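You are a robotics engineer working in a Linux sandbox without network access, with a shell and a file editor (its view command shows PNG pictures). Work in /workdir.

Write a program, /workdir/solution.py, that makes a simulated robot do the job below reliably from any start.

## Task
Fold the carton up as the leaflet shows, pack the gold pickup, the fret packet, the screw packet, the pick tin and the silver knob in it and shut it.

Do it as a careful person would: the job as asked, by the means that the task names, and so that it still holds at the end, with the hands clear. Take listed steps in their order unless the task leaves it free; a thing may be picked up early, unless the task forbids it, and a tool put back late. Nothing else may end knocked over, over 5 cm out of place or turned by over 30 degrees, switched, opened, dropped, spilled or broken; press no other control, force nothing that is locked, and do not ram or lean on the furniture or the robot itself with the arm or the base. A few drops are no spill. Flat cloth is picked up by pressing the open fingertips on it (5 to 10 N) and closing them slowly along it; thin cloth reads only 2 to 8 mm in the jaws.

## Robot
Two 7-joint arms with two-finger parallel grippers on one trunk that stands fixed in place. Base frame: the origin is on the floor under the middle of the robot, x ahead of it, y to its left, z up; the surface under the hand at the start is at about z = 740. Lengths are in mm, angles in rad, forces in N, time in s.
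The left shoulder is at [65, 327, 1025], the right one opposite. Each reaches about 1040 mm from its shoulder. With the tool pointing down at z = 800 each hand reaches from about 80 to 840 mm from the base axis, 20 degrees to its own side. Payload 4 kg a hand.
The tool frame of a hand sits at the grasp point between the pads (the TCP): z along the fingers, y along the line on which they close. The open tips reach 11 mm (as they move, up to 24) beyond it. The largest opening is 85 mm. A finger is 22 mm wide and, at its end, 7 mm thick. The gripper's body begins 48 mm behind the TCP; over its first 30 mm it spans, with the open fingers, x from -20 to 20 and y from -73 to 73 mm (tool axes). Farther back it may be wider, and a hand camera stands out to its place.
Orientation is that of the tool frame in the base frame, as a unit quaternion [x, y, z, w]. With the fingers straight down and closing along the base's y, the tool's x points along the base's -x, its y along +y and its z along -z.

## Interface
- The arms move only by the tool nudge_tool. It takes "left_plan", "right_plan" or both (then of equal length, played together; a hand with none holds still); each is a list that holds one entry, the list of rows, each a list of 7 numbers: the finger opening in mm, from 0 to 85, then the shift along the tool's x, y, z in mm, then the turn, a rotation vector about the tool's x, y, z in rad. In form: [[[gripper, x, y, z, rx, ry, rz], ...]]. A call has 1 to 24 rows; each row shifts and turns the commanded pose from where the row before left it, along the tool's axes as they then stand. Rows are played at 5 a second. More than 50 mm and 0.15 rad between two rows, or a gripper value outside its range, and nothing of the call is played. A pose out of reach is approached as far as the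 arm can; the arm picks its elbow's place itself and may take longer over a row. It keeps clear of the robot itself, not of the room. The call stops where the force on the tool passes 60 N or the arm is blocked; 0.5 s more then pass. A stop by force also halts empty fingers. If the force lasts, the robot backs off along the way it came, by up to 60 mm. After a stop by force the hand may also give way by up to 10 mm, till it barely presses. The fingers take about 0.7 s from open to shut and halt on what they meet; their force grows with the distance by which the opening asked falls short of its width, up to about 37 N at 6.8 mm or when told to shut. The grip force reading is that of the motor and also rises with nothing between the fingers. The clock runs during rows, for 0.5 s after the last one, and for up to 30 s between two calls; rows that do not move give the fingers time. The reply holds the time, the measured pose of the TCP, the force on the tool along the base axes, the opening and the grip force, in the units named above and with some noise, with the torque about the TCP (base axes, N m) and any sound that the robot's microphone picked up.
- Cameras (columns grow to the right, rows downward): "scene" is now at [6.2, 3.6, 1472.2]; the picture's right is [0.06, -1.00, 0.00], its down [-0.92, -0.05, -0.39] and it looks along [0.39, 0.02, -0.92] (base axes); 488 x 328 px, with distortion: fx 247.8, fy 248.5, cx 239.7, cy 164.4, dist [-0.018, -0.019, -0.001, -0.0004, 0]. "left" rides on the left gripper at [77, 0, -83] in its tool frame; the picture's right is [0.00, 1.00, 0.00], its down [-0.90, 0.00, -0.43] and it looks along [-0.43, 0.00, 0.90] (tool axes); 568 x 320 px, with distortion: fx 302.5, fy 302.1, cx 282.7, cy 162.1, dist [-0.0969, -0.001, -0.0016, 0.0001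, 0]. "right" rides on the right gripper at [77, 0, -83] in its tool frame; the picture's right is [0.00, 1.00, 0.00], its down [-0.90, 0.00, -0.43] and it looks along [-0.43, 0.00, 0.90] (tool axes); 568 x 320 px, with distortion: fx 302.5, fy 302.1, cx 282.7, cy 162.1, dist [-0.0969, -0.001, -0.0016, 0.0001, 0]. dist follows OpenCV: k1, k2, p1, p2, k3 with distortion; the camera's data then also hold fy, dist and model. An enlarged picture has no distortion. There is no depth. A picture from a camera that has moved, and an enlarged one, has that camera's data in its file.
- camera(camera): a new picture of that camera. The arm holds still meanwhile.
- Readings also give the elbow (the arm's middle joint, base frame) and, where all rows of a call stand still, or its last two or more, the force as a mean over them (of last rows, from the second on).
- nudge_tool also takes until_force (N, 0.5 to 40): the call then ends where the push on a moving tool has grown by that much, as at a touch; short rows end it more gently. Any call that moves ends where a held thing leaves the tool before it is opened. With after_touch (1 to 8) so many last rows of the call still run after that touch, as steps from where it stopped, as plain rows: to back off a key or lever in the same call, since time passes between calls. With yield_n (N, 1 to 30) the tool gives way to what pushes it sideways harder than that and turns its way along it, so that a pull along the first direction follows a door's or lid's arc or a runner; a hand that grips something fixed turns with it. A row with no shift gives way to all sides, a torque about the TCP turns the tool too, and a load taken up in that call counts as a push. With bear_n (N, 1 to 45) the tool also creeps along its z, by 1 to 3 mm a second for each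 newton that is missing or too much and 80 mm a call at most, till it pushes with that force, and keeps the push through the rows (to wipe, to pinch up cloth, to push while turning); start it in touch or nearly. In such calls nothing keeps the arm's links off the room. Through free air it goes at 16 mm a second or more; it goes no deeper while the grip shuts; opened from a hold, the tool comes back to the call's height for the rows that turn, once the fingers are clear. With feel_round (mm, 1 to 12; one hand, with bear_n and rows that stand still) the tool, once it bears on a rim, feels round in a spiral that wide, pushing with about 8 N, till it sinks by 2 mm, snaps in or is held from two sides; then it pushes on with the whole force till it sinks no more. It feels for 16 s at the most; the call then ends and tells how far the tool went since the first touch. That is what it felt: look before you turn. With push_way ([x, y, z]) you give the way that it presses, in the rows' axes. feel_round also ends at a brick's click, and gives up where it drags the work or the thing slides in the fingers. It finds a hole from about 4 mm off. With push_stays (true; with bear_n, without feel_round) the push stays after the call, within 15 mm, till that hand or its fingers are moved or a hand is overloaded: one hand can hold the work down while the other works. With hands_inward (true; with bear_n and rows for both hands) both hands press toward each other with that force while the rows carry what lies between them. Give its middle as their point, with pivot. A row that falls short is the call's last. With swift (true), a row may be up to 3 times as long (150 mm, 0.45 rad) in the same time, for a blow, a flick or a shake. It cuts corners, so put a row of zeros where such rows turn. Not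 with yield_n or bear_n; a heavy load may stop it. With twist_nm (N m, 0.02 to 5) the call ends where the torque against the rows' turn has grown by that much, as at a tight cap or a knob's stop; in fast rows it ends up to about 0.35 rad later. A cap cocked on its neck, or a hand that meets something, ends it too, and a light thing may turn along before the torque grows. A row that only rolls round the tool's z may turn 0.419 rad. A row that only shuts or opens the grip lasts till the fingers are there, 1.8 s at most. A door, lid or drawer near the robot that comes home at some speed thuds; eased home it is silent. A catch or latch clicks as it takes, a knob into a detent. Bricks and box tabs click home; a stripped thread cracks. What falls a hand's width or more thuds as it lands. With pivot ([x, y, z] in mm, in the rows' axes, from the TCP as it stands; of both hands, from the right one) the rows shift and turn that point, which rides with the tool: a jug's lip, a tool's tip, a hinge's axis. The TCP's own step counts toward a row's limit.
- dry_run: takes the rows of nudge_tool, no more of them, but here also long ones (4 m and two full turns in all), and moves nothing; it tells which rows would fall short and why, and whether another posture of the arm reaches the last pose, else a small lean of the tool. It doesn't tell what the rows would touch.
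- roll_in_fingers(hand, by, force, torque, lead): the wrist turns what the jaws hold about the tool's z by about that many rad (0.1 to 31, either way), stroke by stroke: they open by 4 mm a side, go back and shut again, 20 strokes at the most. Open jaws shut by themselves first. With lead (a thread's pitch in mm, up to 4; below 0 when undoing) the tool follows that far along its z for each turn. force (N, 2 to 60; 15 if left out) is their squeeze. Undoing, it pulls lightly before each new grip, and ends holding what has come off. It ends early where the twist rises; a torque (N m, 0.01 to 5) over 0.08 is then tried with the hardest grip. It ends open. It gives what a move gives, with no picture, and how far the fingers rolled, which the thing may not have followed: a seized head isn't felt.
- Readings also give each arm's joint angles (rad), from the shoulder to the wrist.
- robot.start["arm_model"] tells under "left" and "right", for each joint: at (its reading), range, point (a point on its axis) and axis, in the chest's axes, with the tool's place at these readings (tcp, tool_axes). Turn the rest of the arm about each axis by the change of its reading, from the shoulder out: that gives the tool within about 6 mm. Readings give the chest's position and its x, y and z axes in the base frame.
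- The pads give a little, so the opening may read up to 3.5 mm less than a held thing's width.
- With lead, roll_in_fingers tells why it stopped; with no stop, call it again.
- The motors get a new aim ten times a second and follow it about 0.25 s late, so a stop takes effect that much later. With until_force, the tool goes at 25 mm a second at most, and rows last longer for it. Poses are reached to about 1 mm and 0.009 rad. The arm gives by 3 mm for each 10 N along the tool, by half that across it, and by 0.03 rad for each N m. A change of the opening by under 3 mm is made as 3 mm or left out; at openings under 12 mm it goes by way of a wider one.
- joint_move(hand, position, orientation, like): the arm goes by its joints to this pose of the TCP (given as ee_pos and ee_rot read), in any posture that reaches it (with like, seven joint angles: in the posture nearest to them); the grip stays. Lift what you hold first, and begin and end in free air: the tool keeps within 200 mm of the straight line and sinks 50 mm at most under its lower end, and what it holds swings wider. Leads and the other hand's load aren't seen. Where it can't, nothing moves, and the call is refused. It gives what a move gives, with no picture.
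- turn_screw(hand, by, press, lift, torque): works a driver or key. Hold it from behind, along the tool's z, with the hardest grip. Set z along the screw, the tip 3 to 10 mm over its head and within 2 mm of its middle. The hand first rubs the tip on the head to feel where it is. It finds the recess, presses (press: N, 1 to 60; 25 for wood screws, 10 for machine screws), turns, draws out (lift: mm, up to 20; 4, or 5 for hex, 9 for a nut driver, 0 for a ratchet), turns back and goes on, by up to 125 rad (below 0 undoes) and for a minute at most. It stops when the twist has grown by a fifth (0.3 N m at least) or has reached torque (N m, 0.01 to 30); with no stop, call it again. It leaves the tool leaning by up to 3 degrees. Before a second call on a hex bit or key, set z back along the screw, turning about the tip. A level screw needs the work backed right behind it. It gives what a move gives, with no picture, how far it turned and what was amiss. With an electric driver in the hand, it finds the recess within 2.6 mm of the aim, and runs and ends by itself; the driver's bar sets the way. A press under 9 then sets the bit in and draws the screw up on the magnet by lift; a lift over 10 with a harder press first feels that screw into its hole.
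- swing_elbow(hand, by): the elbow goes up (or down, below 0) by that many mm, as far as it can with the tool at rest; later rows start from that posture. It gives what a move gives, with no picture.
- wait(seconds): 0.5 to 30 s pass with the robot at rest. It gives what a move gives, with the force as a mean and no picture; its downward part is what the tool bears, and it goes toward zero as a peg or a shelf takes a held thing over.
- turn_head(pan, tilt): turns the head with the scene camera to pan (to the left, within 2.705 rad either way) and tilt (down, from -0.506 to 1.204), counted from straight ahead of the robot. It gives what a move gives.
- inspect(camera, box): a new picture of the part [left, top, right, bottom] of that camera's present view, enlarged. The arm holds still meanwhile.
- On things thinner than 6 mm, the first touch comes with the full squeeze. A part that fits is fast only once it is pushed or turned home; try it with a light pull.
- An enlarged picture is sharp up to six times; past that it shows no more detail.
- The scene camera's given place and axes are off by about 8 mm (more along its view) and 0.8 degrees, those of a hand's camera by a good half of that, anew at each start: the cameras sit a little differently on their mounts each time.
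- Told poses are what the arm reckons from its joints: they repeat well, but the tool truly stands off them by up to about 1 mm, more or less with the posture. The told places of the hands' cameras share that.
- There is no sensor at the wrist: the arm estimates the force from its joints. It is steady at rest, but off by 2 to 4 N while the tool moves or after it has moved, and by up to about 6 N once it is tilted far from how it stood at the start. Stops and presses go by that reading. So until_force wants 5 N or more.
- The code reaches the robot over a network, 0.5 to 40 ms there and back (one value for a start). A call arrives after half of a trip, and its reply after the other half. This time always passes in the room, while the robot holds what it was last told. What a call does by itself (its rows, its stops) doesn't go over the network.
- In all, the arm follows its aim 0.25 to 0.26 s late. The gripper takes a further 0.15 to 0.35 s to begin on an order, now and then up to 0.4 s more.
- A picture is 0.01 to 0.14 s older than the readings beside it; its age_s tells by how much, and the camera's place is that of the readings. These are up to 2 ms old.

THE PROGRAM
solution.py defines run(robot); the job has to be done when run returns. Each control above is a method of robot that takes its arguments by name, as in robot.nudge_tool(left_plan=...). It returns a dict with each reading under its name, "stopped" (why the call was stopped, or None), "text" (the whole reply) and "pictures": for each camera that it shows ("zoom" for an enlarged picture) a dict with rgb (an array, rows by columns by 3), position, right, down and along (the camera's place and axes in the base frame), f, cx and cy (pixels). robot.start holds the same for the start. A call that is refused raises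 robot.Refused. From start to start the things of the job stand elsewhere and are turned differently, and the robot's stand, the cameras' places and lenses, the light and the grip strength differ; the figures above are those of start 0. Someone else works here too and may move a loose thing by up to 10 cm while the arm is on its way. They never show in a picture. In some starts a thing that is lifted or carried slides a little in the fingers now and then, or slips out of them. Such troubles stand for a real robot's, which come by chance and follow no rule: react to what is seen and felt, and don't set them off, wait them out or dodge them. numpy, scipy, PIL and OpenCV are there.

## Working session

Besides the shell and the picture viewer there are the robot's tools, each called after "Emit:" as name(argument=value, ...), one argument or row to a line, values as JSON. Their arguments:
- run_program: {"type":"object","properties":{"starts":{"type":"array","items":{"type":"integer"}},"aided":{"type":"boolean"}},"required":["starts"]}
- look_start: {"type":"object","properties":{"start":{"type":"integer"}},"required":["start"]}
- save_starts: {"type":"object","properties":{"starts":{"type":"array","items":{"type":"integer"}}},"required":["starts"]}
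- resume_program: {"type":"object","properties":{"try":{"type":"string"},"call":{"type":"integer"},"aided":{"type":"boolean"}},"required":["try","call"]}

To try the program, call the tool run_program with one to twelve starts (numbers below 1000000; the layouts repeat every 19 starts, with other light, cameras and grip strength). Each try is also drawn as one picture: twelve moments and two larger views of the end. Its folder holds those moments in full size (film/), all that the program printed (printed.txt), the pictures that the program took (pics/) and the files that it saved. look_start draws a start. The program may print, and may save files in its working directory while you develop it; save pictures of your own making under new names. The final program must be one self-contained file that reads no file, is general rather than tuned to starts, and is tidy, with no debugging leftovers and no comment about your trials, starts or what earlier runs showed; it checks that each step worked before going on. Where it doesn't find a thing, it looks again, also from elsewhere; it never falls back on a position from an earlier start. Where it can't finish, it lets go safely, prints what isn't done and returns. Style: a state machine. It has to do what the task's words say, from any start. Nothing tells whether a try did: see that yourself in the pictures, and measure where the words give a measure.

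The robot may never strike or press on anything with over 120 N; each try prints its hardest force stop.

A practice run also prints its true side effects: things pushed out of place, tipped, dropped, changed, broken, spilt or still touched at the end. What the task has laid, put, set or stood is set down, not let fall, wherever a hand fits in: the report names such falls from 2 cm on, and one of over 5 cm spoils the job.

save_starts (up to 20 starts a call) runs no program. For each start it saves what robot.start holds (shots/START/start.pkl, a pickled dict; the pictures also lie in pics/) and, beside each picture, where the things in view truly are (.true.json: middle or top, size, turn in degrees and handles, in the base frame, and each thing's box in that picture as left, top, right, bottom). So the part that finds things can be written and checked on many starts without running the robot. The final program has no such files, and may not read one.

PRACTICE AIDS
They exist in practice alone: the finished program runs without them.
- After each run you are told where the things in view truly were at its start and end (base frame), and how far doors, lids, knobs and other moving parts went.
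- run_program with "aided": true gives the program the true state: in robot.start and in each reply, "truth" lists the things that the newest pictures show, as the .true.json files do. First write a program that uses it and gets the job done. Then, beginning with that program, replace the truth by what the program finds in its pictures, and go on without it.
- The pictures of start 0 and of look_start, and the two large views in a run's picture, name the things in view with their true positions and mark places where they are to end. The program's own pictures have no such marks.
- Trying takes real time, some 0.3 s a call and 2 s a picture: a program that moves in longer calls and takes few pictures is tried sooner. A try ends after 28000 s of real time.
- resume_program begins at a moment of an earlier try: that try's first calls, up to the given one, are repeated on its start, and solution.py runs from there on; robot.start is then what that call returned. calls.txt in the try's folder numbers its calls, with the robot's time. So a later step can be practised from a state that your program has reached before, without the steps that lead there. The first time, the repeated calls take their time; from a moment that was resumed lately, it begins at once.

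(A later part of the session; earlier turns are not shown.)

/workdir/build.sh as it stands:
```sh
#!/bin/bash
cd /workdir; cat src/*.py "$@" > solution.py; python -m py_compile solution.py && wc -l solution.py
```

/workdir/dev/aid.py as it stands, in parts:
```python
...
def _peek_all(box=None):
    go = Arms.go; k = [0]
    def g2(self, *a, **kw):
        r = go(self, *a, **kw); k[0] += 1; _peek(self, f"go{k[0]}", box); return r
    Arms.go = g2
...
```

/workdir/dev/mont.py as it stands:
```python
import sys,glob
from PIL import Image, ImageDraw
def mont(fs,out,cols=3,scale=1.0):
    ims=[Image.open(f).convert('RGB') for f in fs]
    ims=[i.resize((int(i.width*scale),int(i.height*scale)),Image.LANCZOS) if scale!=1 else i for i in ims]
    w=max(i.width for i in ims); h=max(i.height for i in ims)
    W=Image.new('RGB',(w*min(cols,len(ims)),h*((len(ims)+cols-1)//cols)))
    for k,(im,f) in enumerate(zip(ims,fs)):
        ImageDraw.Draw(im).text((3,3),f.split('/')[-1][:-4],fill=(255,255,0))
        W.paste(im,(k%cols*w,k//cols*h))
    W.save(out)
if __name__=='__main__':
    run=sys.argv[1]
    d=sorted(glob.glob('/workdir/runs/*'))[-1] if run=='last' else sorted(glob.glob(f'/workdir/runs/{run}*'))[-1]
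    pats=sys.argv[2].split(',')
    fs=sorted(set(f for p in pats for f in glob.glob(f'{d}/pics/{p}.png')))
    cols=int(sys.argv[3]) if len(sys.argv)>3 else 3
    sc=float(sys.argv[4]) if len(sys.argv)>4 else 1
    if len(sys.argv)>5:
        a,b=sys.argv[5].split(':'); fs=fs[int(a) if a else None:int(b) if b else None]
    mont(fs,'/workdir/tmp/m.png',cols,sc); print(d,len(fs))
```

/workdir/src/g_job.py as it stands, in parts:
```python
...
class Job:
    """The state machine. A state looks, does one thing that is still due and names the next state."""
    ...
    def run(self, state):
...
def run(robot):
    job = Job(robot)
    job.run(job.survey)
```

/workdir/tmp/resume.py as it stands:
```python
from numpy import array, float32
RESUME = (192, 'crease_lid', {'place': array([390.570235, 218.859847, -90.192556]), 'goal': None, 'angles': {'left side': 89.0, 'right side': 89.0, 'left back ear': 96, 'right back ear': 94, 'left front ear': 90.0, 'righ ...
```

```bash
cd /workdir; sed -n 400,700p src/g_job.py; cat dev/aid.py; cat dev/res.py; cat tmp/h.py
```

```text
        """The poses that lift a carried thing over the raised lid, if it isn't to the box's right on its way there."""
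        now = self.arms.aim["right"]
        behind = self.angles.get("back wall") and min(self.frame.local([now.p, pose.p])[:, 0]) < 140
        return [p.above(240).reined("right") for p in (now, pose)] if behind else []

    def set_aside(self, grasp, needed):
        """Moves a thing to a free place within easy reach."""
        pose = grasp.pose(free_spot(self.table, grasp, needed), floor=0.3)
        self.pick(grasp)
        self.set_down(grasp, self.over_lid(pose), pose)

    def slot(self, item):
        """The thing's own place in the box, or the nearest one that is free."""
        own = np.array(KINDS[item.name].slot, float)
        half = np.array(item.size[:2]) / 2
        limit = [74, 51] - half
        spots = np.mgrid[-limit[0] - 5:limit[0] + 6:2, 2 - limit[1]:limit[1] + 1:2].reshape(2, -1).T
        spots = np.vstack([own, spots])
        cost = np.linalg.norm(spots - own, axis=1)
        for other in self.packed.values():
            corners = self.frame.local(other.solid())[:, :2]
            for span, weight in ((half + 1, 3.0), ([half[0] + 15, TIP_HALF_WIDTH], 2.0)):
                overlap = np.minimum(spots + span, corners.max(0)) - np.maximum(spots - span, corners.min(0))
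                cost += weight * np.clip(overlap, 0, None).prod(1)
        return self.frame.point([*spots[cost.argmin()], 0])

    def look_in_box(self, names):
        """Notes what the hand's camera sees in the box, from more sides while any of these things is unseen."""
        seen = {}
        if not self.in_box(self.arms.aim["right"].p):
            self.arms.move("right", [self.frame.pose([220, -25, 220], gap=85)])
        for x, y, roll in ((0, -25, 0), (45, -35, -25), (-35, -55, 0)):
            self.arms.move("right", [self.frame.pose([x, y, 150], roll=roll, gap=85)] * 2)
            seen = {**self.sight(self.eyes.shoot("right"), self.in_box, self.packed.values(), 0.45), **seen}
            if all(name in seen for name in names):
                break
        self.packed.update({name: seen[name] for name in names if name in seen})
        return [name for name in names if name not in seen]

    # -- the states

    def survey(self):
        for hand in HANDS:
            self.arms.jump(hand, self.far_pose(hand))
        self.locate()
        self.frame = Frame(*self.frame.place[:2], wrap(self.frame.place[2], -270))
        return self.place_blank if self.calibrate() else self.survey

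    def place_blank(self):
        return self.fold_sides if self.bring(BLANK_SITE, self.drag_blank, 90) and self.calibrate() else self.place_blank

    def fold_sides(self):
        self.look(*SIDES)
        for name in SIDES:
            angle = self.angles.get(name, 0)
            if angle < 68:
                self.crease(name, 152 if angle < 60 else 162, 10)
                return self.fold_sides
        return self.fold_ears

    def ear_due(self, names):
        """Folds one ear that doesn't stand far enough in. The back ones have to clear the back wall."""
        for name in names:
            angle, back = self.angles.get(name, 0), name in BACK_EARS
            if angle < (88 if back else 62):
                self.crease_ear(name, 168 if back else 158, (15 if angle > 60 else 6) if back else 3 * (angle > 45))
                return True
        return False

    def fold_ears(self):
        self.look(*SIDES, *FRONT_EARS, *BACK_EARS)
        fresh = [name for name in BACK_EARS if self.angles.get(name, 0) < 60]
        return self.fold_ears if self.ear_due(fresh + FRONT_EARS) else self.raise_front

    def raise_front(self):
        self.look("front wall")
        if self.angles.get("front wall", 0) > 25:
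            return self.lock_front
        retry = self.attempt("raising the front wall", 6)
        self.take_up("inner wall", (10, 12, 8)[retry % 3])
        self.springy.update(FRONT)
        way = front_way(self.frame)
        self.arms.move("right", way, step=25)
        self.arms.wait(2)
        self.arms.move("right", way[:3:-1] + [way[3].shifted(self.frame.vector(0, -15, 0)), way[3].raised(60)])
        self.angles.update(zip(FRONT, (45, 20, 10)))
        return self.raise_front

    def roll_front(self, half_rolled):
        """Rolls the inner wall over the ears and pinches it in while the left finger presses its tabs down."""
        frame, arms = self.frame, self.arms
        way = roll_way(frame, half_rolled)
        self.pin("left", EDGES["inner wall"].pin, 14, way[0])
        arms.move("right", way[:2])
        self.clamping = "right"
        arms.move("right", way[2:], step=12)
        if arms.gap("right") > 36:
            raise Hitch("the inner wall hasn't rolled in")
        arms.move("left", [frame.pose([-25, 50, 70], (-12, 25)), frame.pose([-75, 20, 80], (-30, 15))]
                  + [on_front(frame, z) for z in (80, 60, 52)])
        for _ in range(3):
            arms.move("left", [on_front(frame, 45)] * 2)
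            arms.move("right", [over_front(frame, 40, 9, 0)] * 6)
            if arms.gap("right") > 11:
                arms.move("right", [over_front(frame, 40, 10, 0, rock) for rock in (8, 8, -8, -8, 0, 0)])
            arms.move("left", [on_front(frame, z) for z in (41, 37, 37)])
            arms.move("right", [over_front(frame, 40, 9, 22)] * 5)
            if self.clicks() >= 2:
                break
        self.clamping = None
        arms.go({"right": [over_front(frame, 40, z, 30) for z in (9, 9, 80)], "left": [on_front(frame, 80)]})

    def clicks(self):
        return self.arms.heard.count("click")

    def lock_front(self):
        """Closes the double wall until it stands and both of its tabs have clicked."""
        self.look("front wall")
        if self.angles["front wall"] < 25:
            return self.raise_front
        if self.angles["front wall"] < 78:
            retry = self.attempt("rolling the front wall", 6)
            self.arms.heard = ""
            self.roll_front(self.angles["inner wall"] > 25 and retry % 2 == 0)
            return self.lock_front
        if self.clicks() < 2:
            retry = self.attempt("locking the front wall", 6)
            self.arms.move("right", [self.frame.pose([(0, -55, 55)[retry % 3], -64, z], roll=-90)
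                                     for z in (80, 80, 60, 54, 48, 43, 38 - retry, 38 - retry, 80)])
            return self.lock_front
        self.angles.update(LOCKED)
        self.springy -= set(SIDES + FRONT_EARS + FRONT)
        return self.place_box

    def place_box(self):
        return self.raise_back_wall if self.bring(BOX_SITE, self.pull_box, 200) else self.place_box

    def raise_back_wall(self):
        """The left hand swings lid and back wall up as one while the right finger holds the base down."""
        self.look(*BACK_EARS, "back wall", "left wing")
        frame, arms, back = self.frame, self.arms, self.angles.get("back wall", 0)
        if back > 33:
            return self.crease_lid
        if back < 8 and self.ear_due(BACK_EARS):
            return self.raise_back_wall
        retry = self.attempt("raising the back wall", 6)
        self.take_up("left wing", (10, 12, 8)[retry % 3])
        arms.move("left", arc_way(frame, "left wing", [30, 45]) + [at_wing(frame, 0, 55, 0, 30, slant) for slant in (10, 28)])
        self.pinch_wing(0, 55)
        self.springy.update(("back wall", "lid"))
        down = Pin((35, -10), (20, -15)).way(frame, 14)
        arms.move("right", [arms.aim["right"].raised(20), arms.aim["right"].raised(100).shifted(frame.vector(40, 0, 0))])
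        arms.go({"left": [at_wing(frame, back, 55)], "right": [down[0].raised(40)]})
        arms.move("right", down)
        # The wing is opened on the way, which keeps the wrist off the shoulder.
        arms.move("left", [at_wing(frame, slope, 55 - slope / 3) for slope in np.linspace(back, 91, 13)])
        arms.wait(25)
        arms.move("left", [at_wing(frame, slope, 55 - slope / 3) for slope in (82, 73, 64, 56, 48)]
                  + [at_wing(frame, 47, wing) for wing in (55, 70, 85, 100, 112, 112, 112, 95, 80, 62)])
        self.angles.update({"base": 0, "back wall": 42, "lid": 0, "left wing": 58})
        self.release_wing(45, 60)
        return self.raise_back_wall

    def crease_lid(self):
        """Wings and flap are folded with the carton rocked onto its lid, so that the table backs them."""
        self.look("back wall", *WINGS, "flap")
        wings = [name for name in WINGS if self.angles.get(name, 0) < 80]
        if not self.rocked:
            self.rock()
        elif wings:
            self.crease(wings[-1], 165, 12)
        elif self.angles.get("flap", 0) < 25:
            # A flap that is only half folded springs against the front wall and so keeps the lid shut.
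            self.crease("flap", 100, 0)
        else:
            return self.stand_up
        return self.crease_lid

    def stand_up(self):
        self.look("back wall")
        if not self.rocked:
            return self.pack
        self.rock()
        return self.stand_up

    def pack(self):
        self.attempt("packing", 40)
        self.map_table()
        if not self.table.items:
            return self.check_packing
        grasp = self.approach(self.table.items.values())
        if not grasp.upright:
            self.set_aside(grasp, cv2.dilate(footprint(self.table.solids), np.ones((21, 21), np.uint8)))
            return self.pack
        self.pick(grasp)
        name, spot, yaw = grasp.item.name, self.slot(grasp.item), self.frame.place[2]
        beside = grasp.pose(self.frame.point([max(190, self.frame.local(self.arms.aim["right"].p)[0]), -10, 0]), yaw, 65)
        self.set_down(grasp, self.over_lid(beside) + [beside], grasp.pose(spot, yaw, CARD + 0.3))
        self.packed[name] = grasp.item._replace(place=np.r_[spot[:2], yaw])
        self.look_in_box([name])
        return self.pack

    def check_packing(self):
        """Whatever isn't seen in the box is sought on the table again."""
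        unseen = self.look_in_box(list(KINDS))
        if unseen:
            retry = self.attempt("finding the " + " and the ".join(unseen), 3)
            self.scan_table(unseen)
            self.packed = {name: item for name, item in self.packed.items() if name not in self.glimpsed}
            if len(self.packed) < len(KINDS):
                self.eyes.turn_head((-0.25, 0.0, 0.25)[retry], 0.9)
                return self.pack
        return self.shut

    def shut(self):
        self.look("back wall")
        back, lid = self.angles["back wall"], self.angles["lid"]
        if back > 84 and back + lid > 176:
            return None
        self.attempt("shutting the lid", 6)
        if lid > 66:
            self.arms.move("left", [on_lid(self.frame, -20, 90, a, 0, 90) for a in (50, lid - 10, lid, 88, 93, 93, 50)], step=15)
        else:
            self.tuck_lid()
        self.arms.wait(8)
        return self.shut

    def tuck_lid(self):
        frame, arms = self.frame, self.arms

        def stop(y, z):
            return frame.poke(np.array([0, y, z]), [0, -1, 0], (12, -12))

        def push(*stations):
            return [on_lid(frame, -20, back, lid, lean, 90) for back, lid, lean in stations]

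        # The right finger keeps the box from sliding while the left one brings the lid over.
        sweep = behind_lid(frame, -20, np.linspace(np.clip(self.angles["back wall"] - 8, 20, 38), 62, 5), 24, 90)
        _, y, z = frame.local(sweep[0].drawn(-tip_reach(0)).p) + [0, 35, 0]
        arms.fly({"left": [frame.pose([-190, y, 110], (0, 8), 90), frame.pose([-20, y, z], (0, 15), 90)],
                  "right": [stop(-80, 120), stop(-78, 20)]})
        arms.go({"left": sweep[:1], "right": [stop(-BASE_Y - MID, 15)]})
        arms.move("left", sweep[1:] + push((62, 12, 25), (75, 16, 25), (88, 22, 28), (90, 33, 30), (90, 43, 30)), step=25)
        arms.move("right", [stop(-85, 20), stop(-105, 150)])
        arms.move("left", push((90, 52, 32), (90, 60, 35)), step=20)

        # The right finger takes the lid over by its flap, so that the left hand can go astride the hinge.
        arms.move("right", [on_flap(frame, 60, 45, 20), on_flap(frame, 60, 50), on_flap(frame, 60, 62)], step=20)
        arms.move("left", [arms.aim["left"].drawn(30)] + [astride_lid(frame, 60, 10).drawn(30)] * 3
                  + [astride_lid(frame, 60, back) for back in (8, 4, 0)])

        # The flap is bent in behind the front wall and the lid is lowered onto it.
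        bends = list(zip((70, 80, 90, 98, 106), (0.9, 1.7, 2.6, 3.3, 4.0)))
        arms.go({"right": [on_flap(frame, 60, flap, shift=d) for flap, d in bends],
                 "left": [astride_lid(frame, 60, -0.7 * d) for _, d in bends]})
        arms.go({"right": [on_flap(frame, lid, 106, shift=4) for lid in (64, 68, 71, 74)],
                 "left": [astride_lid(frame, lid, -3) for lid in (64, 68, 71, 74)]})
        arms.go({"right": [rear_edge(frame, y, z) for y, z in ((-51, 55), (-53, 54), (-53, 54))],
                 "left": [astride_lid(frame, lid, -3) for lid in (78, 82, 82)]})
        arms.go({"right": [rear_edge(frame, -62, 57), rear_edge(frame, -80, 60), rear_edge(frame, -85, 115)],
                 "left": [astride_lid(frame, 82)]})
        arms.move("left", [astride_lid(frame, lid) for lid in (85, 88, 90, 91, 91)])
        off = astride_lid(frame, 86, 6)
        arms.move("left", [off, off.drawn(60), frame.pose([-200, 90, 200], roll=90)])
        self.angles.update({"back wall": 89, "lid": 91, "flap": 88, **dict.fromkeys(WINGS + BACK_EARS, 94)})


def run(robot):
    job = Job(robot)
    job.run(job.survey)


# ======== development aid (never part of the final program)
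import pickle as _pickle, json as _json, time as _time, traceback as _tb
np.set_printoptions(precision=1, suppress=True, linewidth=200)
_T0 = _time.time(); _T = {}; _seen = {}; _LOG = open("log.txt", "w"); _REC = open("rec.jsonl", "w"); _N = [0]; _ST = open("states.pkl", "wb"); _JOB = []
def _log(*a): print(*a, file=_LOG, flush=True)
def _nm(n): return n.replace("carton ", "").replace("lid wing", "wing").replace("lid flap", "flap")
def _ab(n): return "".join(w[0] for w in n.split()).upper()
def _ang(): return " ".join(f"{_ab(_nm(n))}={t['now']:.0f}" for n, t in sorted(_seen.items()) if abs(t.get("now", 0)) > 1.5)
_call = Arms.call
def _c(self, name, **kw):
    if _time.time() - _T0 > 2400 or _N[0] > 1200: raise StopIteration
    r = _call(self, name, **kw); _N[0] += 1
    if r.get("truth") and r.get("pictures"):
        _seen.clear()
        for t in r["truth"]:
            if t["name"] in KINDS and t["name"] in _T and np.linalg.norm(np.subtract(t["centre"], _T[t["name"]]["centre"])) > 3: _log("   moved", t["name"], _T[t["name"]]["centre"], "->", t["centre"], "tilt", t["tilt"])
            _T[t["name"]] = t; _seen[t["name"]] = t
    if r.get("pictures"):
        j = _JOB[0]; cam = j.eyes.cameras[kw["camera"]]
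        print(_json.dumps(dict(n=_N[0], call=name, kw=kw, state=_JOB[1:], truth=r.get("truth"), mount=cam.mount.tolist(), green=None if cam.green is None else cam.green.tolist(),
              place=j.frame.place.tolist() if j.frame else None, angles={k: float(v) for k, v in j.angles.items()}, springy=sorted(j.springy))), file=_REC, flush=True)
    where = lambda: " < ".join(f"{f.name}:{f.lineno}" for f in _tb.extract_stack()[::-1] if f.name not in ("_c", "<lambda>", "go", "move", "w", "run", "<module>") and "solution" in f.filename)[:60]
    if r.get("stopped"): _log("   STOP", _N[0], where(), r["stopped"][:110])
    for l in r.get("text", "").splitlines():
        if any(w in l.lower() for w in ("heard", "short by")): _log("   >", _N[0], where(), l[:200])
    if name == "nudge_tool":
        for h in HANDS:
            q = np.degrees(r[h + "_joint angles"])
            if ((abs(q) > [168, 120, 168, 143, 168, 113, 170]).any() or q[3] < 10) and r[h + '_ee_pos'][2] < 1050: _log("   joints", _N[0], where(), h, q.round())
        F = {h: np.linalg.norm(r[h + "_ft_force"]) for h in HANDS}
        if max(F.values()) > 36: _log("   force", _N[0], where(), {h: round(f) for h, f in F.items()})
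    return r
Arms.call = _c
def _wrap(n):
    f = getattr(Job, n)
    def w(self):
        _JOB[:] = [self, n]; _log(f"== {n} call {_N[0]} t={self.arms.reply['t']:.0f}")
        _pickle.dump((_N[0], n, dict(place=self.frame.place if self.frame else None, goal=self.goal, angles=self.angles, springy=self.springy, packed={k: tuple(v) for k, v in self.packed.items()},
                     cams={k: (c.mount, c.green) for k, c in self.eyes.cameras.items()}, gaps={h: p.gap for h, p in self.arms.aim.items()})), _ST); _ST.flush()
        if n in STOP_AT: raise StopIteration
        try: return f(self)
        except Hitch as h: _log("   HITCH", h); raise
    w.__name__ = n; setattr(Job, n, w)
for _n in "survey place_blank fold_sides fold_ears raise_front lock_front place_box raise_back_wall crease_lid stand_up pack check_packing shut".split(): _wrap(_n)
_fit = fit_outline
def fit_outline(pictures, place, angles, *a, **k):
    p, share = _fit(pictures, place, angles, *a, **k); c = _T.get("carton")
    if angles.get("base"): return p, share
    _log(f"   fit {p} share {share:.2f}", "" if not c else f"err {np.array([*(p[:2] - c['centre'][:2]), wrap(p[2] - c['yaw'])])} tilt {c['tilt']} | {_ang()}")
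    return p, share
_best = best_shape
def _true(name):
    S = {_nm(n): t for n, t in _seen.items()}
    if "now" in S.get(name, {}): return S[name]["now"]
    c = _T["carton"]; F = Frame(*c["centre"][:2], c["yaw"])
    for child, parent, s in (("wall top", "front wall", -1), ("inner wall", "front wall", -1), ("lid", "back wall", 1)):
        if name == parent and child in S:
            _, y, z = F.local(S[child]["pivot"]); a = np.degrees(np.arctan2(z - 1.4, s * y - BASE_Y))
            return a - (7 if child == "inner wall" and a > 20 else 0)
def best_shape(picture, frame, angles, shapes):
    v = _best(picture, frame, angles, shapes); t = {n: _true(n) if "carton" in _T else None for n in v}
    _log("      " + " ".join(f"{_ab(n)} {v[n]}/{t[n] if t[n] is None else round(t[n])}" for n in v), "BAD" if any(t[n] is not None and abs(v[n] - t[n]) > (7 if n not in FRONT[1:] + ["flap"] else 25) for n in v) else "")
    return v
_find = find_items
def find_items(picture, *a, **k):
    found = _find(picture, *a, **k)
    _log("   items", " | ".join(f"{n.split()[0]} {f.match:.2f} " + (str(f.place[:2] - _T[n]["centre"][:2]) if n in _T else str(f.place)) + ("TIPPED" if f.size != KINDS[n].size else "") for n, f in found.items()))
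    return found
_pick = Job.pick
def _p(self, g): _log("   pick", g.item.name, g.item.place, f"yaw {g.yaw:.0f}", g.lean, g.width, g.gap); return _pick(self, g)
Job.pick = _p
_route = Route.__init__
def _r(self, *a): _route(self, *a); _log("   route", self.goal, len(self.way), f"unfit {self.unfitness(self.goal):.1f} risk {self.risk(self.way).max():.0f}", self.in_the_way())
Route.__init__ = _r
def _peek(arms, tag, box=None):
    if not _T: return
    j = _JOB[0]
    if box is None: arms.call("camera", camera="scene")
    else: j.eyes.view(j.frame.point(np.array(box[:3]) + box[3] * np.array([[1, 1, 0], [-1, -1, 0], [1, -1, 0], [-1, 1, 0]])))
    L = lambda h: f"{h[0]}: F{j.frame.R.T @ arms.reply[h + '_ft_force']} lag{j.frame.R.T @ arms.lag(h)} g{arms.gap(h):.0f}"
    _log("   peek", _N[0], tag, _ang(), _T["carton"]["centre"], _T["carton"]["yaw"], *(L(h) for h in HANDS if arms.aim[h].p[2] < TABLE + 120))
RESUME = None
def _restore(robot):
    n, name, s = RESUME; _N[0] = n
    if "left_ee_pos" not in robot.start: robot.start = robot.wait(seconds=0.5); _N[0] += 1
    j = Job(robot); _JOB[:] = [j, name]; j.frame = Frame(*s["place"]); j.goal = s["goal"]; j.angles = s["angles"]; j.springy = set(s["springy"]); j.packed = {k: Item(*v) for k, v in s["packed"].items()}
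    for k, (m, g) in s["cams"].items(): j.eyes.cameras[k].mount = np.array(m); j.eyes.cameras[k].green = None if g is None else np.array(g, np.float32)
    for h, g in s["gaps"].items(): j.arms.aim[h] = j.arms.aim[h].opened(g)
    j.eyes.whole = j.eyes.shoot("scene")
    return j, getattr(j, name)
STOP_AT = ()
def _main(j, state): j.run(state)
_run = run
def run(robot):
    t0 = _time.time()
    try: _main(*_restore(robot)) if RESUME else _run(robot)
    except StopIteration: pass
    j = _JOB[0]
    globals()["_T0"] = _time.time(); _N[0] = min(_N[0], 1190)
    _peek(j.arms, "end"); print(f"{_time.time() - t0:.0f}s", _ang(), {k: v for k, v in j.tries.items() if v and not k.startswith(("pack", "plac"))})
def _peek_all(box=None):
    go = Arms.go; k = [0]
    def g2(self, *a, **kw):
        r = go(self, *a, **kw); k[0] += 1; _peek(self, f"go{k[0]}", box); return r
    Arms.go = g2
_trim = Arms.trim
def _t(self, *hands):
    for h in hands:
        if np.linalg.norm(self.lag(h)) > 2.5: _log("   trim", _N[0], h, self.lag(h))
    _trim(self, *hands)
Arms.trim = _t
_dp = drag_points
def drag_points(table, goal):
    r = _dp(table, goal); _log("   drag", goal - table.frame.place, *r.values()); return r
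_park = Job.park
def _pk(self, far=False):
    _park(self, far); _log("   post", _N[0], *(np.degrees(self.arms.reply[h + "_joint angles"]).round().astype(int) for h in HANDS), "far" if far else "")
Job.park = _pk
_tw = Arms.twisted
def _tw2(self, h):
    r = _tw(self, h)
    if r: _log("   TWISTED", _N[0], h, np.degrees(self.reply[h + "_joint angles"]).round())
    return r
Arms.twisted = _tw2
_pin = Job.pin
def _pn(self, hand, *a):
    _pin(self, hand, *a); _log("   pin", _N[0], hand, a[0].point, np.array(self.arms.reply[hand + "_ft_force"]), np.degrees(self.arms.reply[hand + "_joint angles"]).round().astype(int), np.array(self.arms.reply[hand + "_elbow"]).round())
Job.pin = _pn
_mv = Arms.move
def _mv2(self, hand, way, **k):
    r = _mv(self, hand, way, **k)
    if k.get("step") == 12 and len(way) > 15: _log("   rolled", _N[0], self.gap("right"), self.lag("right"))
    return r
Arms.move = _mv2

_loc = Job.locate
def _lc(self):
    t0 = _time.time(); p = _loc(self); c = _T.get("carton")
    if self.rocked:
        _, share = _fit([p], self.frame.place, self.angles, self.steady_panels())
        mid = self.frame.point(fold(self.angles, "base", np.array([[0, 0, MID]])))[0]
        _log(f"   rocked fit {self.frame.place} share {share:.2f} tilt {self.angles['base']} {_time.time() - t0:.0f}s", "" if not c else f"/{c['tilt']} err {mid - c['centre']} {wrap(self.frame.place[2] - c['yaw']):.1f} | {_ang()}")
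    return p
Job.locate = _lc
"""res.py <run dir> <call> [extra dev files] -> solution.py resuming at that state"""
import sys,pickle,json,os,subprocess,numpy as np
d,n=sys.argv[1],int(sys.argv[2]); S=None
if os.path.exists(d+'/states.pkl'):
    f=open(d+'/states.pkl','rb')
    while True:
        try: r=pickle.load(f)
        except EOFError: break
        if r[0]==n: S=r
else:
    R=[json.loads(l) for l in open(d+'/rec.jsonl')]; cams={}
    for r in R:
        if r['n']<=n+3: cams[r['kw']['camera']]=(r['mount'],r['green'])
    cams['right']=(next((r['mount'] for r in R if r['kw']['camera']=='right' and any(r['mount'])),[0]*6),cams['right'][1])
    r=[r for r in R if r['n']<=n][-1]; name=[l.split()[1] for l in open(d+'/log.txt') if f' call {n} ' in l][-1]
    S=(n,name,dict(place=r['place'],goal=None,angles=r['angles'],springy=r['springy'],packed={},cams=cams,gaps={}))
np.set_printoptions(precision=6)
open('/workdir/tmp/resume.py','w').write('from numpy import array, float32\nRESUME = '+repr(S)+'\n')
subprocess.run(['/workdir/build.sh','dev/aid.py','tmp/resume.py',*sys.argv[3:]]); print(S[1],{k:round(v) for k,v in S[2]['angles'].items()})
def _ang():
    out = " ".join(f"{_ab(_nm(n))}={t['now']:.0f}" for n, t in sorted(_seen.items()) if abs(t.get("now", 0)) > 1.5 and any(w in n for w in ("back wall", "lid")))
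    return out + " | " + " ".join(f"{n[0]}~{_true(n):.0f}" for n in ("back wall",) if _true(n) is not None)
B = (0, 110, 90, 150)
def _peek(arms, tag, box=None):
    if not _T: return
    j = _JOB[0]
    if box is None: arms.call("camera", camera="scene")
    else: j.eyes.view(j.frame.point(np.array(box[:3]) + box[3] * np.array([[1, 1, 0], [-1, -1, 0], [1, -1, 0], [-1, 1, 0]])))
    L = lambda h: f"{h[0]}: F{(j.frame.R.T @ arms.reply[h + '_ft_force']).round().astype(int)} g{arms.gap(h):.0f}"
    _log("   peek", _N[0], tag, _ang(), *(int(v) for v in _T["carton"]["centre"]), _T["carton"]["yaw"], *(L(h) for h in HANDS if arms.aim[h].p[2] < TABLE + 180))
```

```bash
cd /workdir; for s in 230 237; do echo ==== $s; awk '/== lock_front/{f=1} f' runs/076_start$s/log.txt | head -50 | cut -c1-220; done; echo; awk '/== lock_front/{f=1} f' runs/076_start229/log.txt | head -22 | cut -c1-220; ls runs | tail -30
```

```text
==== 230
== lock_front call 132 t=310
   post 132 [-61  53 -94 102  53  86 139] [ 28  26  -8  90   3  64 144] 
   fit [446.9 184.1 -88.8] share 0.99 err [-2.1  0.1  0.2] tilt 0 | IW=5 LBE=96 LFE=75 LS=80 RBE=96 RFE=77 RS=81
      FW 42/38 WT 40/None IW 7/5 
   pin 134 left (-3, 45) [-8.9  5.6 27.3] [-14  80 -70  67  47  94 133] [ 458.  439. 1105.]
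   STOP 137 _mv2:1948 < roll_front:1641 < lock_front:1669 stopped in row 12 (right hand): the held thing left the tool; the commanded pose is now the measured one
   STOP 138 _mv2:1948 < roll_front:1641 < lock_front:1669 stopped in row 4 (right hand): the held thing left the tool; the commanded pose is now the measured one
   rolled 139 21.8 [1.3 1.3 5.3]
== lock_front call 156 t=360
   post 157 [-60  51 -91 102  52  84 141] [ 26  27 -10  90   5  64 142] 
   fit [453.  169.8 -75.7] share 0.02 err [ 31.  188.8 -76.7] tilt 24 | FW=89 IW=80 LFE=90 LS=89 RBE=95 RFE=90 RS=89 WT=84
   post 159 [ -98   37 -116  107   33   91  127] [-13  -5  13 108   1  78 175] far
   fit [ 465.9 -271.8 -123.2] share 0.19 err [159.9 117.2 -94.2] tilt 24 | FW=89 IW=83 LFE=90 LS=89 RBE=95 RFE=90 RS=89 WT=82
   post 162 [ -98   37 -116  107   33   91  127] [-12  -5  13 108   1  78 175] far
   fit [ 466.  -278.  -122.8] share 0.20 err [160.  111.  -93.8] tilt 24 | FW=89 IW=84 LFE=90 LS=89 RBE=95 RFE=90 RS=89 WT=82
   post 165 [ -98   37 -116  107   33   91  127] [-12  -5  13 108   1  78 175] far
   fit [ 464.1 -269.6 -122.7] share 0.19 err [158.1 119.4 -93.7] tilt 25 | FW=89 IW=85 LFE=90 LS=89 RBE=95 RFE=90 RS=89 WT=82
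   peek 169 end FW=89 IW=85 LFE=90 LS=89 RBE=95 RFE=90 RS=89 WT=81 [306.0, -389.0, 995.0] -29.0
==== 237
== lock_front call 107 t=263
   post 107 [-56  42 -80 102  43  75 145] [ 25  25  -7  92   3  63 146] 
   fit [472.4 158.  -88.1] share 0.98 err [-2.6 -1.  -0.1] tilt 0 | IW=6 LBE=96 LFE=78 LS=79 RBE=95 RFE=78 RS=78 WT=26
      FW 51/51 WT 27/26 IW 6/6 
   pin 109 left (-3, 45) [-6.4  3.4 21.6] [ -7  77 -59  58  39  93 139] [ 464.  390. 1125.]
   STOP 112 _mv2:1948 < roll_front:1641 < lock_front:1669 stopped in row 15 (right hand): the held thing left the tool; the commanded pose is now the measured one
   rolled 113 22.4 [1.9 0.6 3.5]
   STOP 125 _mv2:1948 < roll_front:1647 < lock_front:1669 stopped in row 2 (right hand): the held thing left the tool; the commanded pose is now the measured one
== lock_front call 131 t=313
   post 132 [-57  42 -81 102  43  75 145] [ 22  25 -12  92   5  63 145] 
   fit [464.8 147.1 -84.5] share 0.04 err [ 41.8 194.1 -84.5] tilt 22 | FW=89 IW=82 LFE=90 LS=89 RBE=95 RFE=90 RS=89 WT=83
   post 134 [-107   27 -112  107   26   85  140] [-16  -5  10 108   1  77 175] far
   fit [ 407.2 -269.1 -117.6] share 0.12 err [103.2 119.9 -88.6] tilt 23 | FW=89 IW=85 LFE=90 LS=89 RBE=95 RFE=90 RS=89 WT=82
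   post 137 [-107   27 -111  107   26   85  140] [-16  -5  10 108   1  77 175] far
   fit [ 393.3 -493.3 -122.7] share 0.03 err [  89.3 -104.3  -93.7] tilt 23 | FW=89 IW=85 LFE=90 LS=89 RBE=95 RFE=90 RS=89 WT=81
   post 140 [-107   27 -111  107   26   85  140] [-16  -5  10 108   1  77 175] far
   fit [ 395.9 -476.9 -108.4] share 0.10 err [ 91.9 -87.9 -79.4] tilt 23 | FW=89 IW=86 LFE=90 LS=89 RBE=95 RFE=90 RS=89 WT=81
   peek 144 end FW=89 IW=86 LFE=90 LS=89 RBE=95 RFE=90 RS=89 WT=81 [304.0, -389.0, 995.0] -29.0

== lock_front call 98 t=230
   post 98 [-57  41 -80 102  43  74 146] [ 17  26 -20  92  10  63 141] 
   fit [467.7 159.9 -90.7] share 0.99 err [-0.3 -0.1  0.3] tilt 0 | IW=6 LBE=95 LFE=77 LS=76 RBE=95 RFE=78 RS=78 WT=25
      FW 51/52 WT 27/25 IW 6/6 
   pin 100 left (-3, 45) [-5.   4.  25.8] [ -7  77 -59  59  39  93 140] [ 464.  386. 1127.]
   STOP 103 _mv2:1948 < roll_front:1641 < lock_front:1669 stopped in row 12 (right hand): the held thing left the tool; the commanded pose is now the measured one
   rolled 104 20.7 [0.7 1.7 3.5]
   force 108 _mv2:1948 < roll_front:1651 < lock_front:1669 {'left': 37, 'right': 1}
   > 109 _mv2:1948 < roll_front:1652 < lock_front:1669 heard: click, click
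== lock_front call 110 t=260
   post 111 [-57  42 -80 102  43  75 146] [ 19  25 -17  93   8  63 143] 
   fit [467.  159.4 -90.9] share 0.99 err [-1.   0.4  0.1] tilt 0 | IW=93 LBE=95 LFE=90 LS=89 RBE=95 RFE=90 RS=89 WT=86
      FW 90/89 WT 80/86 IW 100/93 
== place_box call 112 t=264
   post 113 [-106   27 -110  106   25   85  141] [-20  -6   6 108   1  77 176] far
   fit [467.8 159.5 -90.9] share 0.97 err [-0.2  0.5  0.1] tilt 0 | FW=89 IW=93 LBE=95 LFE=90 LS=89 WT=86
   items pick 1.00 [-2.2  0.7] | screw 0.99 [-0.3  2.3] | silver 0.91 [-0.5  2.4] | gold 0.90 [-0.2  3.8] | fret 0.86 [0.7 1. ]
   route [397.8 179.5 -90.9] 10 unfit 0.0 risk 0 []
== place_box call 122 t=281
   post 123 [-106   27 -110  106   25   85  141] [ 45 -15  57 110  13  79 159] far
   fit [398.4 179.4 -91.2] share 0.97 err [ 0.4  0.4 -0.2] tilt 0 | FW=89 IW=95 LBE=95 LFE=90 LS=89 WT=84
   items pick 0.99 [-0.2  1.3] | screw 0.99 [-0.1  2.4] | gold 0.92 [0.1 2.4] | silver 0.91 [-0.7  2. ] | fret 0.86 [-0.8  0.9]
067_start202
067_start203
067_start204
067_start205
067_start206
067_start207
067_start208
067_start209
067_start210
067_start211
068_start125
069_start125
070_start125
071_start125
072_start125
073_start125
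074_start125
075_start125
076_start228
076_start229
076_start230
076_start231
076_start232
076_start233
076_start234
076_start235
076_start236
076_start237
076_start239
076_start243
```

```bash
cd /workdir; cat > tmp/x.py <<'EOF'
STOP_AT = ("place_box",)
def _main(j, state):
    _peek_all((0, -50, 30, 130))
    rf = Job.roll_front
    def r2(self, h):
        rf(self, h); raise StopIteration
    Job.roll_front = r2
    j.run(state)
EOF
python dev/res.py runs/076_start237 107 tmp/x.py; grep -n "fit \[\|rolled\|heard" runs/076_start2*/log.txt | grep -B1 -A1 rolled | cut -c1-150 | grep -v "^--" | head -60
```

```text
1972 solution.py
lock_front {'left side': 82, 'right side': 84, 'left back ear': 94, 'right back ear': 92, 'left front ear': 78, 'right front ear': 80, 'front wall': 51, 'wall top': 27, 'inner wall': 6}
runs/076_start228/log.txt:122:   fit [464.6 203.5 -91.4] share 0.99 err [-1.4 -0.5 -0.4] tilt 0 | IW=6 LBE=95 LFE=75 LS=80 RBE=95 RFE=78 RS=80
runs/076_start228/log.txt:126:   rolled 153 23.2 [2.  1.5 2.7]
runs/076_start228/log.txt:127:   > 163 _mv2:1948 < roll_front:1652 < lock_front:1669 heard: click, click
runs/076_start229/log.txt:96:   fit [467.7 159.9 -90.7] share 0.99 err [-0.3 -0.1  0.3] tilt 0 | IW=6 LBE=95 LFE=77 LS=76 RBE=95 RFE=78 RS=78 WT=25
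runs/076_start229/log.txt:100:   rolled 104 20.7 [0.7 1.7 3.5]
runs/076_start229/log.txt:102:   > 109 _mv2:1948 < roll_front:1652 < lock_front:1669 heard: click, click
runs/076_start230/log.txt:114:   fit [446.9 184.1 -88.8] share 0.99 err [-2.1  0.1  0.2] tilt 0 | IW=5 LBE=96 LFE=75 LS=80 RBE=96 RFE=77 RS=81
runs/076_start230/log.txt:119:   rolled 139 21.8 [1.3 1.3 5.3]
runs/076_start230/log.txt:122:   fit [453.  169.8 -75.7] share 0.02 err [ 31.  188.8 -76.7] tilt 24 | FW=89 IW=80 LFE=90 LS=89 RBE=95 RFE=90 RS=89 WT=
runs/076_start231/log.txt:101:   fit [451.5 162.2 -83.7] share 0.99 err [-1.5 -1.8 -0.7] tilt 0 | IW=6 LBE=95 LFE=78 LS=79 RBE=95 RFE=78 RS=78
runs/076_start231/log.txt:105:   rolled 104 22.4 [1.1 0.5 2.2]
runs/076_start231/log.txt:106:   > 109 _mv2:1948 < roll_front:1652 < lock_front:1669 heard: click, click
runs/076_start232/log.txt:124:   fit [474.7 174.1 -91.5] share 0.99 err [-2.3  0.1  0.5] tilt 0 | IW=6 LBE=96 LFE=77 LS=78 RBE=96 RFE=78 RS=78 WT=24
runs/076_start232/log.txt:128:   rolled 157 22.8 [2.1 0.2 1.4]
runs/076_start232/log.txt:129:   > 162 _mv2:1948 < roll_front:1652 < lock_front:1669 heard: click, click
runs/076_start233/log.txt:121:   fit [455.3 232.8 -83.6] share 0.80 err [ 0.3 -5.2  0.4] tilt 0 | IW=6 LBE=95 LFE=77 LS=77 RFE=77 RS=77
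runs/076_start233/log.txt:125:   rolled 152 22.3 [0.2 0.7 1.8]
runs/076_start233/log.txt:126:   > 162 _mv2:1948 < roll_front:1652 < lock_front:1669 heard: click, click
runs/076_start234/log.txt:126:   fit [ 457.8  101.5 -100.6] share 0.98 err [-2.2 -0.5  0.4] tilt 0 | IW=6 LBE=96 LFE=78 LS=78 RBE=96 RFE=78 RS=78 WT=2
runs/076_start234/log.txt:130:   rolled 157 22.0 [1.2 1.5 5.4]
runs/076_start234/log.txt:131:   > 167 _mv2:1948 < roll_front:1652 < lock_front:1669 heard: click, click
runs/076_start235/log.txt:104:   fit [523.7 182.5 -92.9] share 0.99 err [ 0.7 -0.5  0.1] tilt 0 | FW=51 IW=8 LBE=95 LFE=78 LS=78 RBE=94 RFE=78 RS=78 W
runs/076_start235/log.txt:108:   rolled 123 20.5 [0.2 1.4 3.2]
runs/076_start235/log.txt:109:   > 128 _mv2:1948 < roll_front:1652 < lock_front:1669 heard: click, click
runs/076_start236/log.txt:107:   fit [467.6 208.1 -87.9] share 0.99 err [-2.4 -2.9  0.1] tilt 0 | IW=4 LBE=94 LFE=77 LS=77 RBE=97 RFE=77 RS=77 WT=24
runs/076_start236/log.txt:111:   rolled 132 20.8 [1.9 0.7 2.8]
runs/076_start236/log.txt:113:   > 137 _mv2:1948 < roll_front:1652 < lock_front:1669 heard: click, click
runs/076_start237/log.txt:101:   fit [472.4 158.  -88.1] share 0.98 err [-2.6 -1.  -0.1] tilt 0 | IW=6 LBE=96 LFE=78 LS=79 RBE=95 RFE=78 RS=78 WT=26
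runs/076_start237/log.txt:105:   rolled 113 22.4 [1.9 0.6 3.5]
runs/076_start237/log.txt:109:   fit [464.8 147.1 -84.5] share 0.04 err [ 41.8 194.1 -84.5] tilt 22 | FW=89 IW=82 LFE=90 LS=89 RBE=95 RFE=90 RS=89 WT=
runs/076_start243/log.txt:96:   fit [488.1 226.1 -87.2] share 0.99 err [-0.9  0.1 -0.2] tilt 0 | FW=52 IW=7 LBE=94 LFE=76 LS=76 RBE=96 RFE=77 RS=76 WT
runs/076_start243/log.txt:100:   rolled 104 23.3 [1.2 1.  5.2]
runs/076_start243/log.txt:101:   > 113 _mv2:1948 < roll_front:1650 < lock_front:1669 heard: click, click
```

Emit:
resume_program(
  try="076_start237",
  call=107,
  aided=true,
)

```text
start 237: the program ran to its end; ended at 301 s after 34 calls; force stops 0; side effects: none; picture: runs/077_start237/film.png
truly, at the start (base frame, mm): carton middle [400.0, 131.0, 741.0], turned -69.0 degrees; gold pickup middle [499.0, -292.0, 751.0], turned 4.0 degrees; carton inside top [402.0, 132.0, 743.0], turned -69.0 degrees; fret packet middle [347.0, -146.0, 749.0], turned -157.0 degrees; screw packet middle [484.0, -117.0, 750.0], turned -26.0 degrees; pick tin middle [348.0, -243.0, 748.0], turned 36.0 degrees; silver knob middle [512.0, -184.0, 750.0], turned -5.0 degrees; thumbwheel post middle [440.0, -394.0, 760.0], turned -90.0 degrees; thumbwheel post middle [440.0, -438.0, 760.0], turned -90.0 degrees; carton back wall middle [487.0, 165.0, 741.0], turned to -0.0 degrees (shut 90.0, open 0.0); knurled gold stud middle [440.0, -482.0, 756.0], turned -90.0 degrees; amber volume knob middle [370.0, -375.0, 748.0], turned -90.0 degrees; saddle bridge middle [510.0, -460.0, 746.0], turned 0.0 degrees; black tone knob middle [370.0, -431.0, 748.0], turned -90.0 degrees; carton right side middle [445.0, 15.0, 741.0], turned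 to 0.0 degrees (shut 90.0, open 0.0); gold tailpiece middle [562.0, -460.0, 747.0], turned 0.0 degrees
truly, at the end (base frame, mm): carton middle [473.0, 158.0, 742.0], turned -89.0 degrees; gold pickup middle [499.0, -292.0, 751.0], turned 4.0 degrees; carton inside top [474.0, 158.0, 743.0], turned -89.0 degrees; fret packet middle [347.0, -146.0, 749.0], turned -157.0 degrees; screw packet middle [484.0, -117.0, 750.0], turned -26.0 degrees; pick tin middle [348.0, -243.0, 748.0], turned 36.0 degrees; silver knob middle [512.0, -184.0, 750.0], turned -5.0 degrees; carton wall top middle [406.0, 156.0, 789.0], turned to 89.1 degrees (shut 90.0, open 0.0); carton right front ear middle [408.0, 84.0, 765.0], turned to 89.6 degrees (shut 90.0, open 0.0); carton inner wall middle [410.0, 156.0, 766.0], turned to 90.0 degrees (shut 90.0, open 0.0); carton front wall middle [403.0, 156.0, 765.0], turned to 89.4 degrees (shut 90.0, open 0.0); carton left side middle [470.0, 260.0, 765.0], turned to 89.2 degrees (shut 90.0, open 0.0); carton right side middle [475.0, 56.0, 765.0], turned to 89.2 degrees (shut 90.0, open 0.0); carton left back ear middle [534.0, 235.0, 765.0], turned to 95.9 degrees (shut 90.0, open 0.0); carton right back ear middle [538.0, 84.0, 765.0], turned to 94.9 degrees (shut 90.0, open 0.0); carton back wall middle [565.0, 160.0, 742.0], turned to -0.1 degrees (shut 90.0, open 0.0)
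truly, parts that move: carton back wall turns from 90 (shut) to 0 (open) degrees: -0 at the start, -0.1 to 0.2 on the way, -0.1 at the end; carton right side turns from 90 (shut) to 0 (open) degrees: 0 at the start, 0 to 144.2 on the way, 89.2 at the end; carton front wall turns from 90 (shut) to 0 (open) degrees: -0 at the start, -0.1 to 94.3 on the way, 89.4 at the end; carton wall top turns from 90 (shut) to 0 (open) degrees: -0 at the start, -0 to 89.1 on the way, 89.1 at the end; carton inner wall turns from 90 (shut) to 0 (open) degrees: -0 at the start, -0 to 109.1 on the way, 90 at the end; carton right front ear turns from 90 (shut) to 0 (open) degrees: -0 at the start, -22.6 to 151.8 on the way, 89.6 at the end; carton left side turns from 90 (shut) to 0 (open) degrees: 0 at the start, 0 to 146 on the way, 89.2 at the end; carton right back ear turns from 90 (shut) to 0 (open) degrees: 0 at the start, -22.6 to 161.9 on the way, 94.9 at the end
81s FW=89 IW=90 LBE=96 LS=89 RBE=95 RFE=90 RS=89 WT=89 {}
```

```bash
cd /workdir; cut -c1-230 runs/077_start237/log.txt; python dev/mont.py last '*zoom' 5 0.65 1:16
```

```text
== lock_front call 108 t=263
   post 108 [-56  42 -80 102  43  75 145] [ 25  25  -7  92   3  63 146] 
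   fit [472.4 158.4 -88.2] share 0.99 err [-2.6 -0.6 -0.2] tilt 0 | IW=6 LBE=96 LFE=78 LS=79 RBE=95 RFE=78 RS=78 WT=26
      FW 51/51 WT 27/26 IW 6/6 
   peek 111 go1 FW=51 IW=6 LBE=96 LS=79 RBE=95 RS=78 WT=26 [475.0, 159.0, 741.0] -88.0 l: F[-3.2 -6.2 18.7] lag[ 0.5  1.6 12.8] g0
   pin 111 left (-3, 45) [-6.3  3.  18.7] [ -7  77 -59  58  39  92 139] [ 464.  391. 1126.]
   peek 113 go2 FW=51 IW=6 LBE=96 LS=79 RBE=95 RFE=78 RS=78 WT=26 [475.0, 159.0, 741.0] -88.0 l: F[-3.2 -6.  18.7] lag[ 0.6  1.6 12.8] g0 r: F[1.9 3.5 3. ] lag[-0.1  0.   0.8] g50
   STOP 115 g2:1921 < _mv2:1948 < roll_front:1641 < r2:1970 < lock_front stopped in row 12 (right hand): the held thing left the tool; the commanded pose is now the measured one
   STOP 116 g2:1921 < _mv2:1948 < roll_front:1641 < r2:1970 < lock_front stopped in row 4 (right hand): the held thing left the tool; the commanded pose is now the measured one
   peek 118 go3 FW=88 IW=90 LBE=96 LFE=90 RBE=95 RFE=90 RS=88 WT=72 [476.0, 158.0, 741.0] -88.0 l: F[-2.1 -6.2 23.8] lag[ 0.8  1.9 12.9] g0 r: F[0.1 4.4 5.6] lag[-0.6  1.4  2.1] g23
   rolled 118 22.8 [1.4 0.7 2.1]
   peek 120 go4 FW=88 IW=90 LBE=96 LFE=90 LS=88 RBE=95 RFE=90 RS=88 WT=71 [474.0, 158.0, 741.0] -88.0 l: F[ 1.9 -1.4 -3. ] lag[ 0.1  0.6 -0.6] g0 r: F[1.1 2.  4.1] lag[0.4 0.2 0.2] g23
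   peek 122 go5 FW=89 IW=80 LBE=96 LFE=90 LS=89 RBE=95 RFE=90 RS=89 WT=82 [474.0, 158.0, 741.0] -88.0 l: F[ 0.9 -2.5  7.7] lag[0.1 1.8 3.5] g0 r: F[1.2 3.5 0.5] lag[ 0.4  0.6 -1. ] g23
   peek 124 go6 FW=89 IW=90 LBE=96 LFE=90 LS=89 RBE=95 RFE=90 RS=89 WT=78 [472.0, 156.0, 742.0] -89.0 l: F[ 0.7 -3.1  8.4] lag[0.2 1.3 4. ] g0 r: F[1.2 4.  1.5] lag[0.7 1.6 0.3] g18
   peek 126 go7 FW=89 IW=94 LBE=96 LFE=90 LS=89 RBE=95 RFE=90 RS=88 WT=76 [472.0, 156.0, 741.0] -89.0 l: F[-0.6 -3.4 10.4] lag[0.3 1.2 4.2] g0 r: F[1.8 4.9 6.1] lag[0.1 0.4 0.9] g17
   peek 128 go8 FW=89 IW=94 LBE=96 LFE=90 LS=89 RBE=95 RFE=90 RS=88 WT=76 [472.0, 156.0, 741.0] -89.0 l: F[-2.6 -6.7 29.8] lag[ 0.2  1.2 12. ] g0 r: F[1.8 5.2 5.5] lag[0.1 0.4 0.9] g17
   peek 130 go9 FW=89 IW=93 LBE=96 LFE=90 LS=89 RBE=95 RFE=90 RS=88 WT=76 [472.0, 156.0, 741.0] -89.0 l: F[-2.5 -6.5 29.7] lag[ 0.3  1.3 12. ] g0 r: F[-0.1  1.4  2.3] lag[-0.1 -0.2  0.4] g22
   peek 132 go10 FW=89 IW=93 LBE=96 LFE=90 LS=89 RBE=95 RFE=90 RS=88 WT=76 [472.0, 156.0, 741.0] -89.0 l: F[-0.2 -2.1  9. ] lag[0.4 1.3 4.2] g0 r: F[-0.1  1.4  2.3] lag[-0.1 -0.   0.1] g22
   peek 134 go11 FW=90 IW=109 LBE=96 LFE=90 LS=88 RBE=95 RFE=90 RS=88 WT=71 [474.0, 157.0, 742.0] -89.0 l: F[ 0.5 -0.9  9.2] lag[0.5 2.1 4.6] g0 r: F[1.8 1.2 2.7] lag[ 0.1 -0.4  0.3] g9
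   > 135 g2:1921 < _mv2:1948 < roll_front:1651 < r2:1970 < lock_front heard: click, click
   peek 136 go12 FW=90 IW=100 LBE=96 LFE=90 LS=89 RBE=95 RFE=90 RS=89 WT=80 [474.0, 157.0, 742.0] -89.0 l: F[-1.2 -3.5 27.7] lag[ 0.7  2.6 11.2] g0 r: F[0.7 3.4 2. ] lag[ 0.1 -0.1  0.2] g9
   peek 138 go13 FW=90 IW=90 LBE=96 LFE=90 LS=89 RBE=95 RFE=90 RS=89 WT=89 [474.0, 157.0, 742.0] -89.0 l: F[ 0.1 -1.7 25.1] lag[ 0.7  3.2 10.4] g0 r: F[1.3 2.  2. ] lag[ 0.2 -0.2  0.3] g22
   peek 140 go14 FW=89 IW=90 LBE=96 LFE=90 LS=89 RBE=95 RFE=90 RS=89 WT=89 [473.0, 158.0, 742.0] -89.0 l: F[ 2.2 -0.6 -5.4] lag[ 0.3  0.5 -1.4] g0 r: F[1.3 2.3 1.1] lag[ 0.1 -0.   0.1] g30
   peek 141 end FW=89 IW=90 LBE=96 LS=89 RBE=95 RFE=90 RS=89 WT=89 [473.0, 158.0, 742.0] -89.0 l: F[ 2.2 -0.6 -5.4] lag[ 0.3  0.5 -1.4] g0 r: F[1.3 2.3 1.1] lag[ 0.1 -0.   0.1] g30
/workdir/runs/077_start237 15
```

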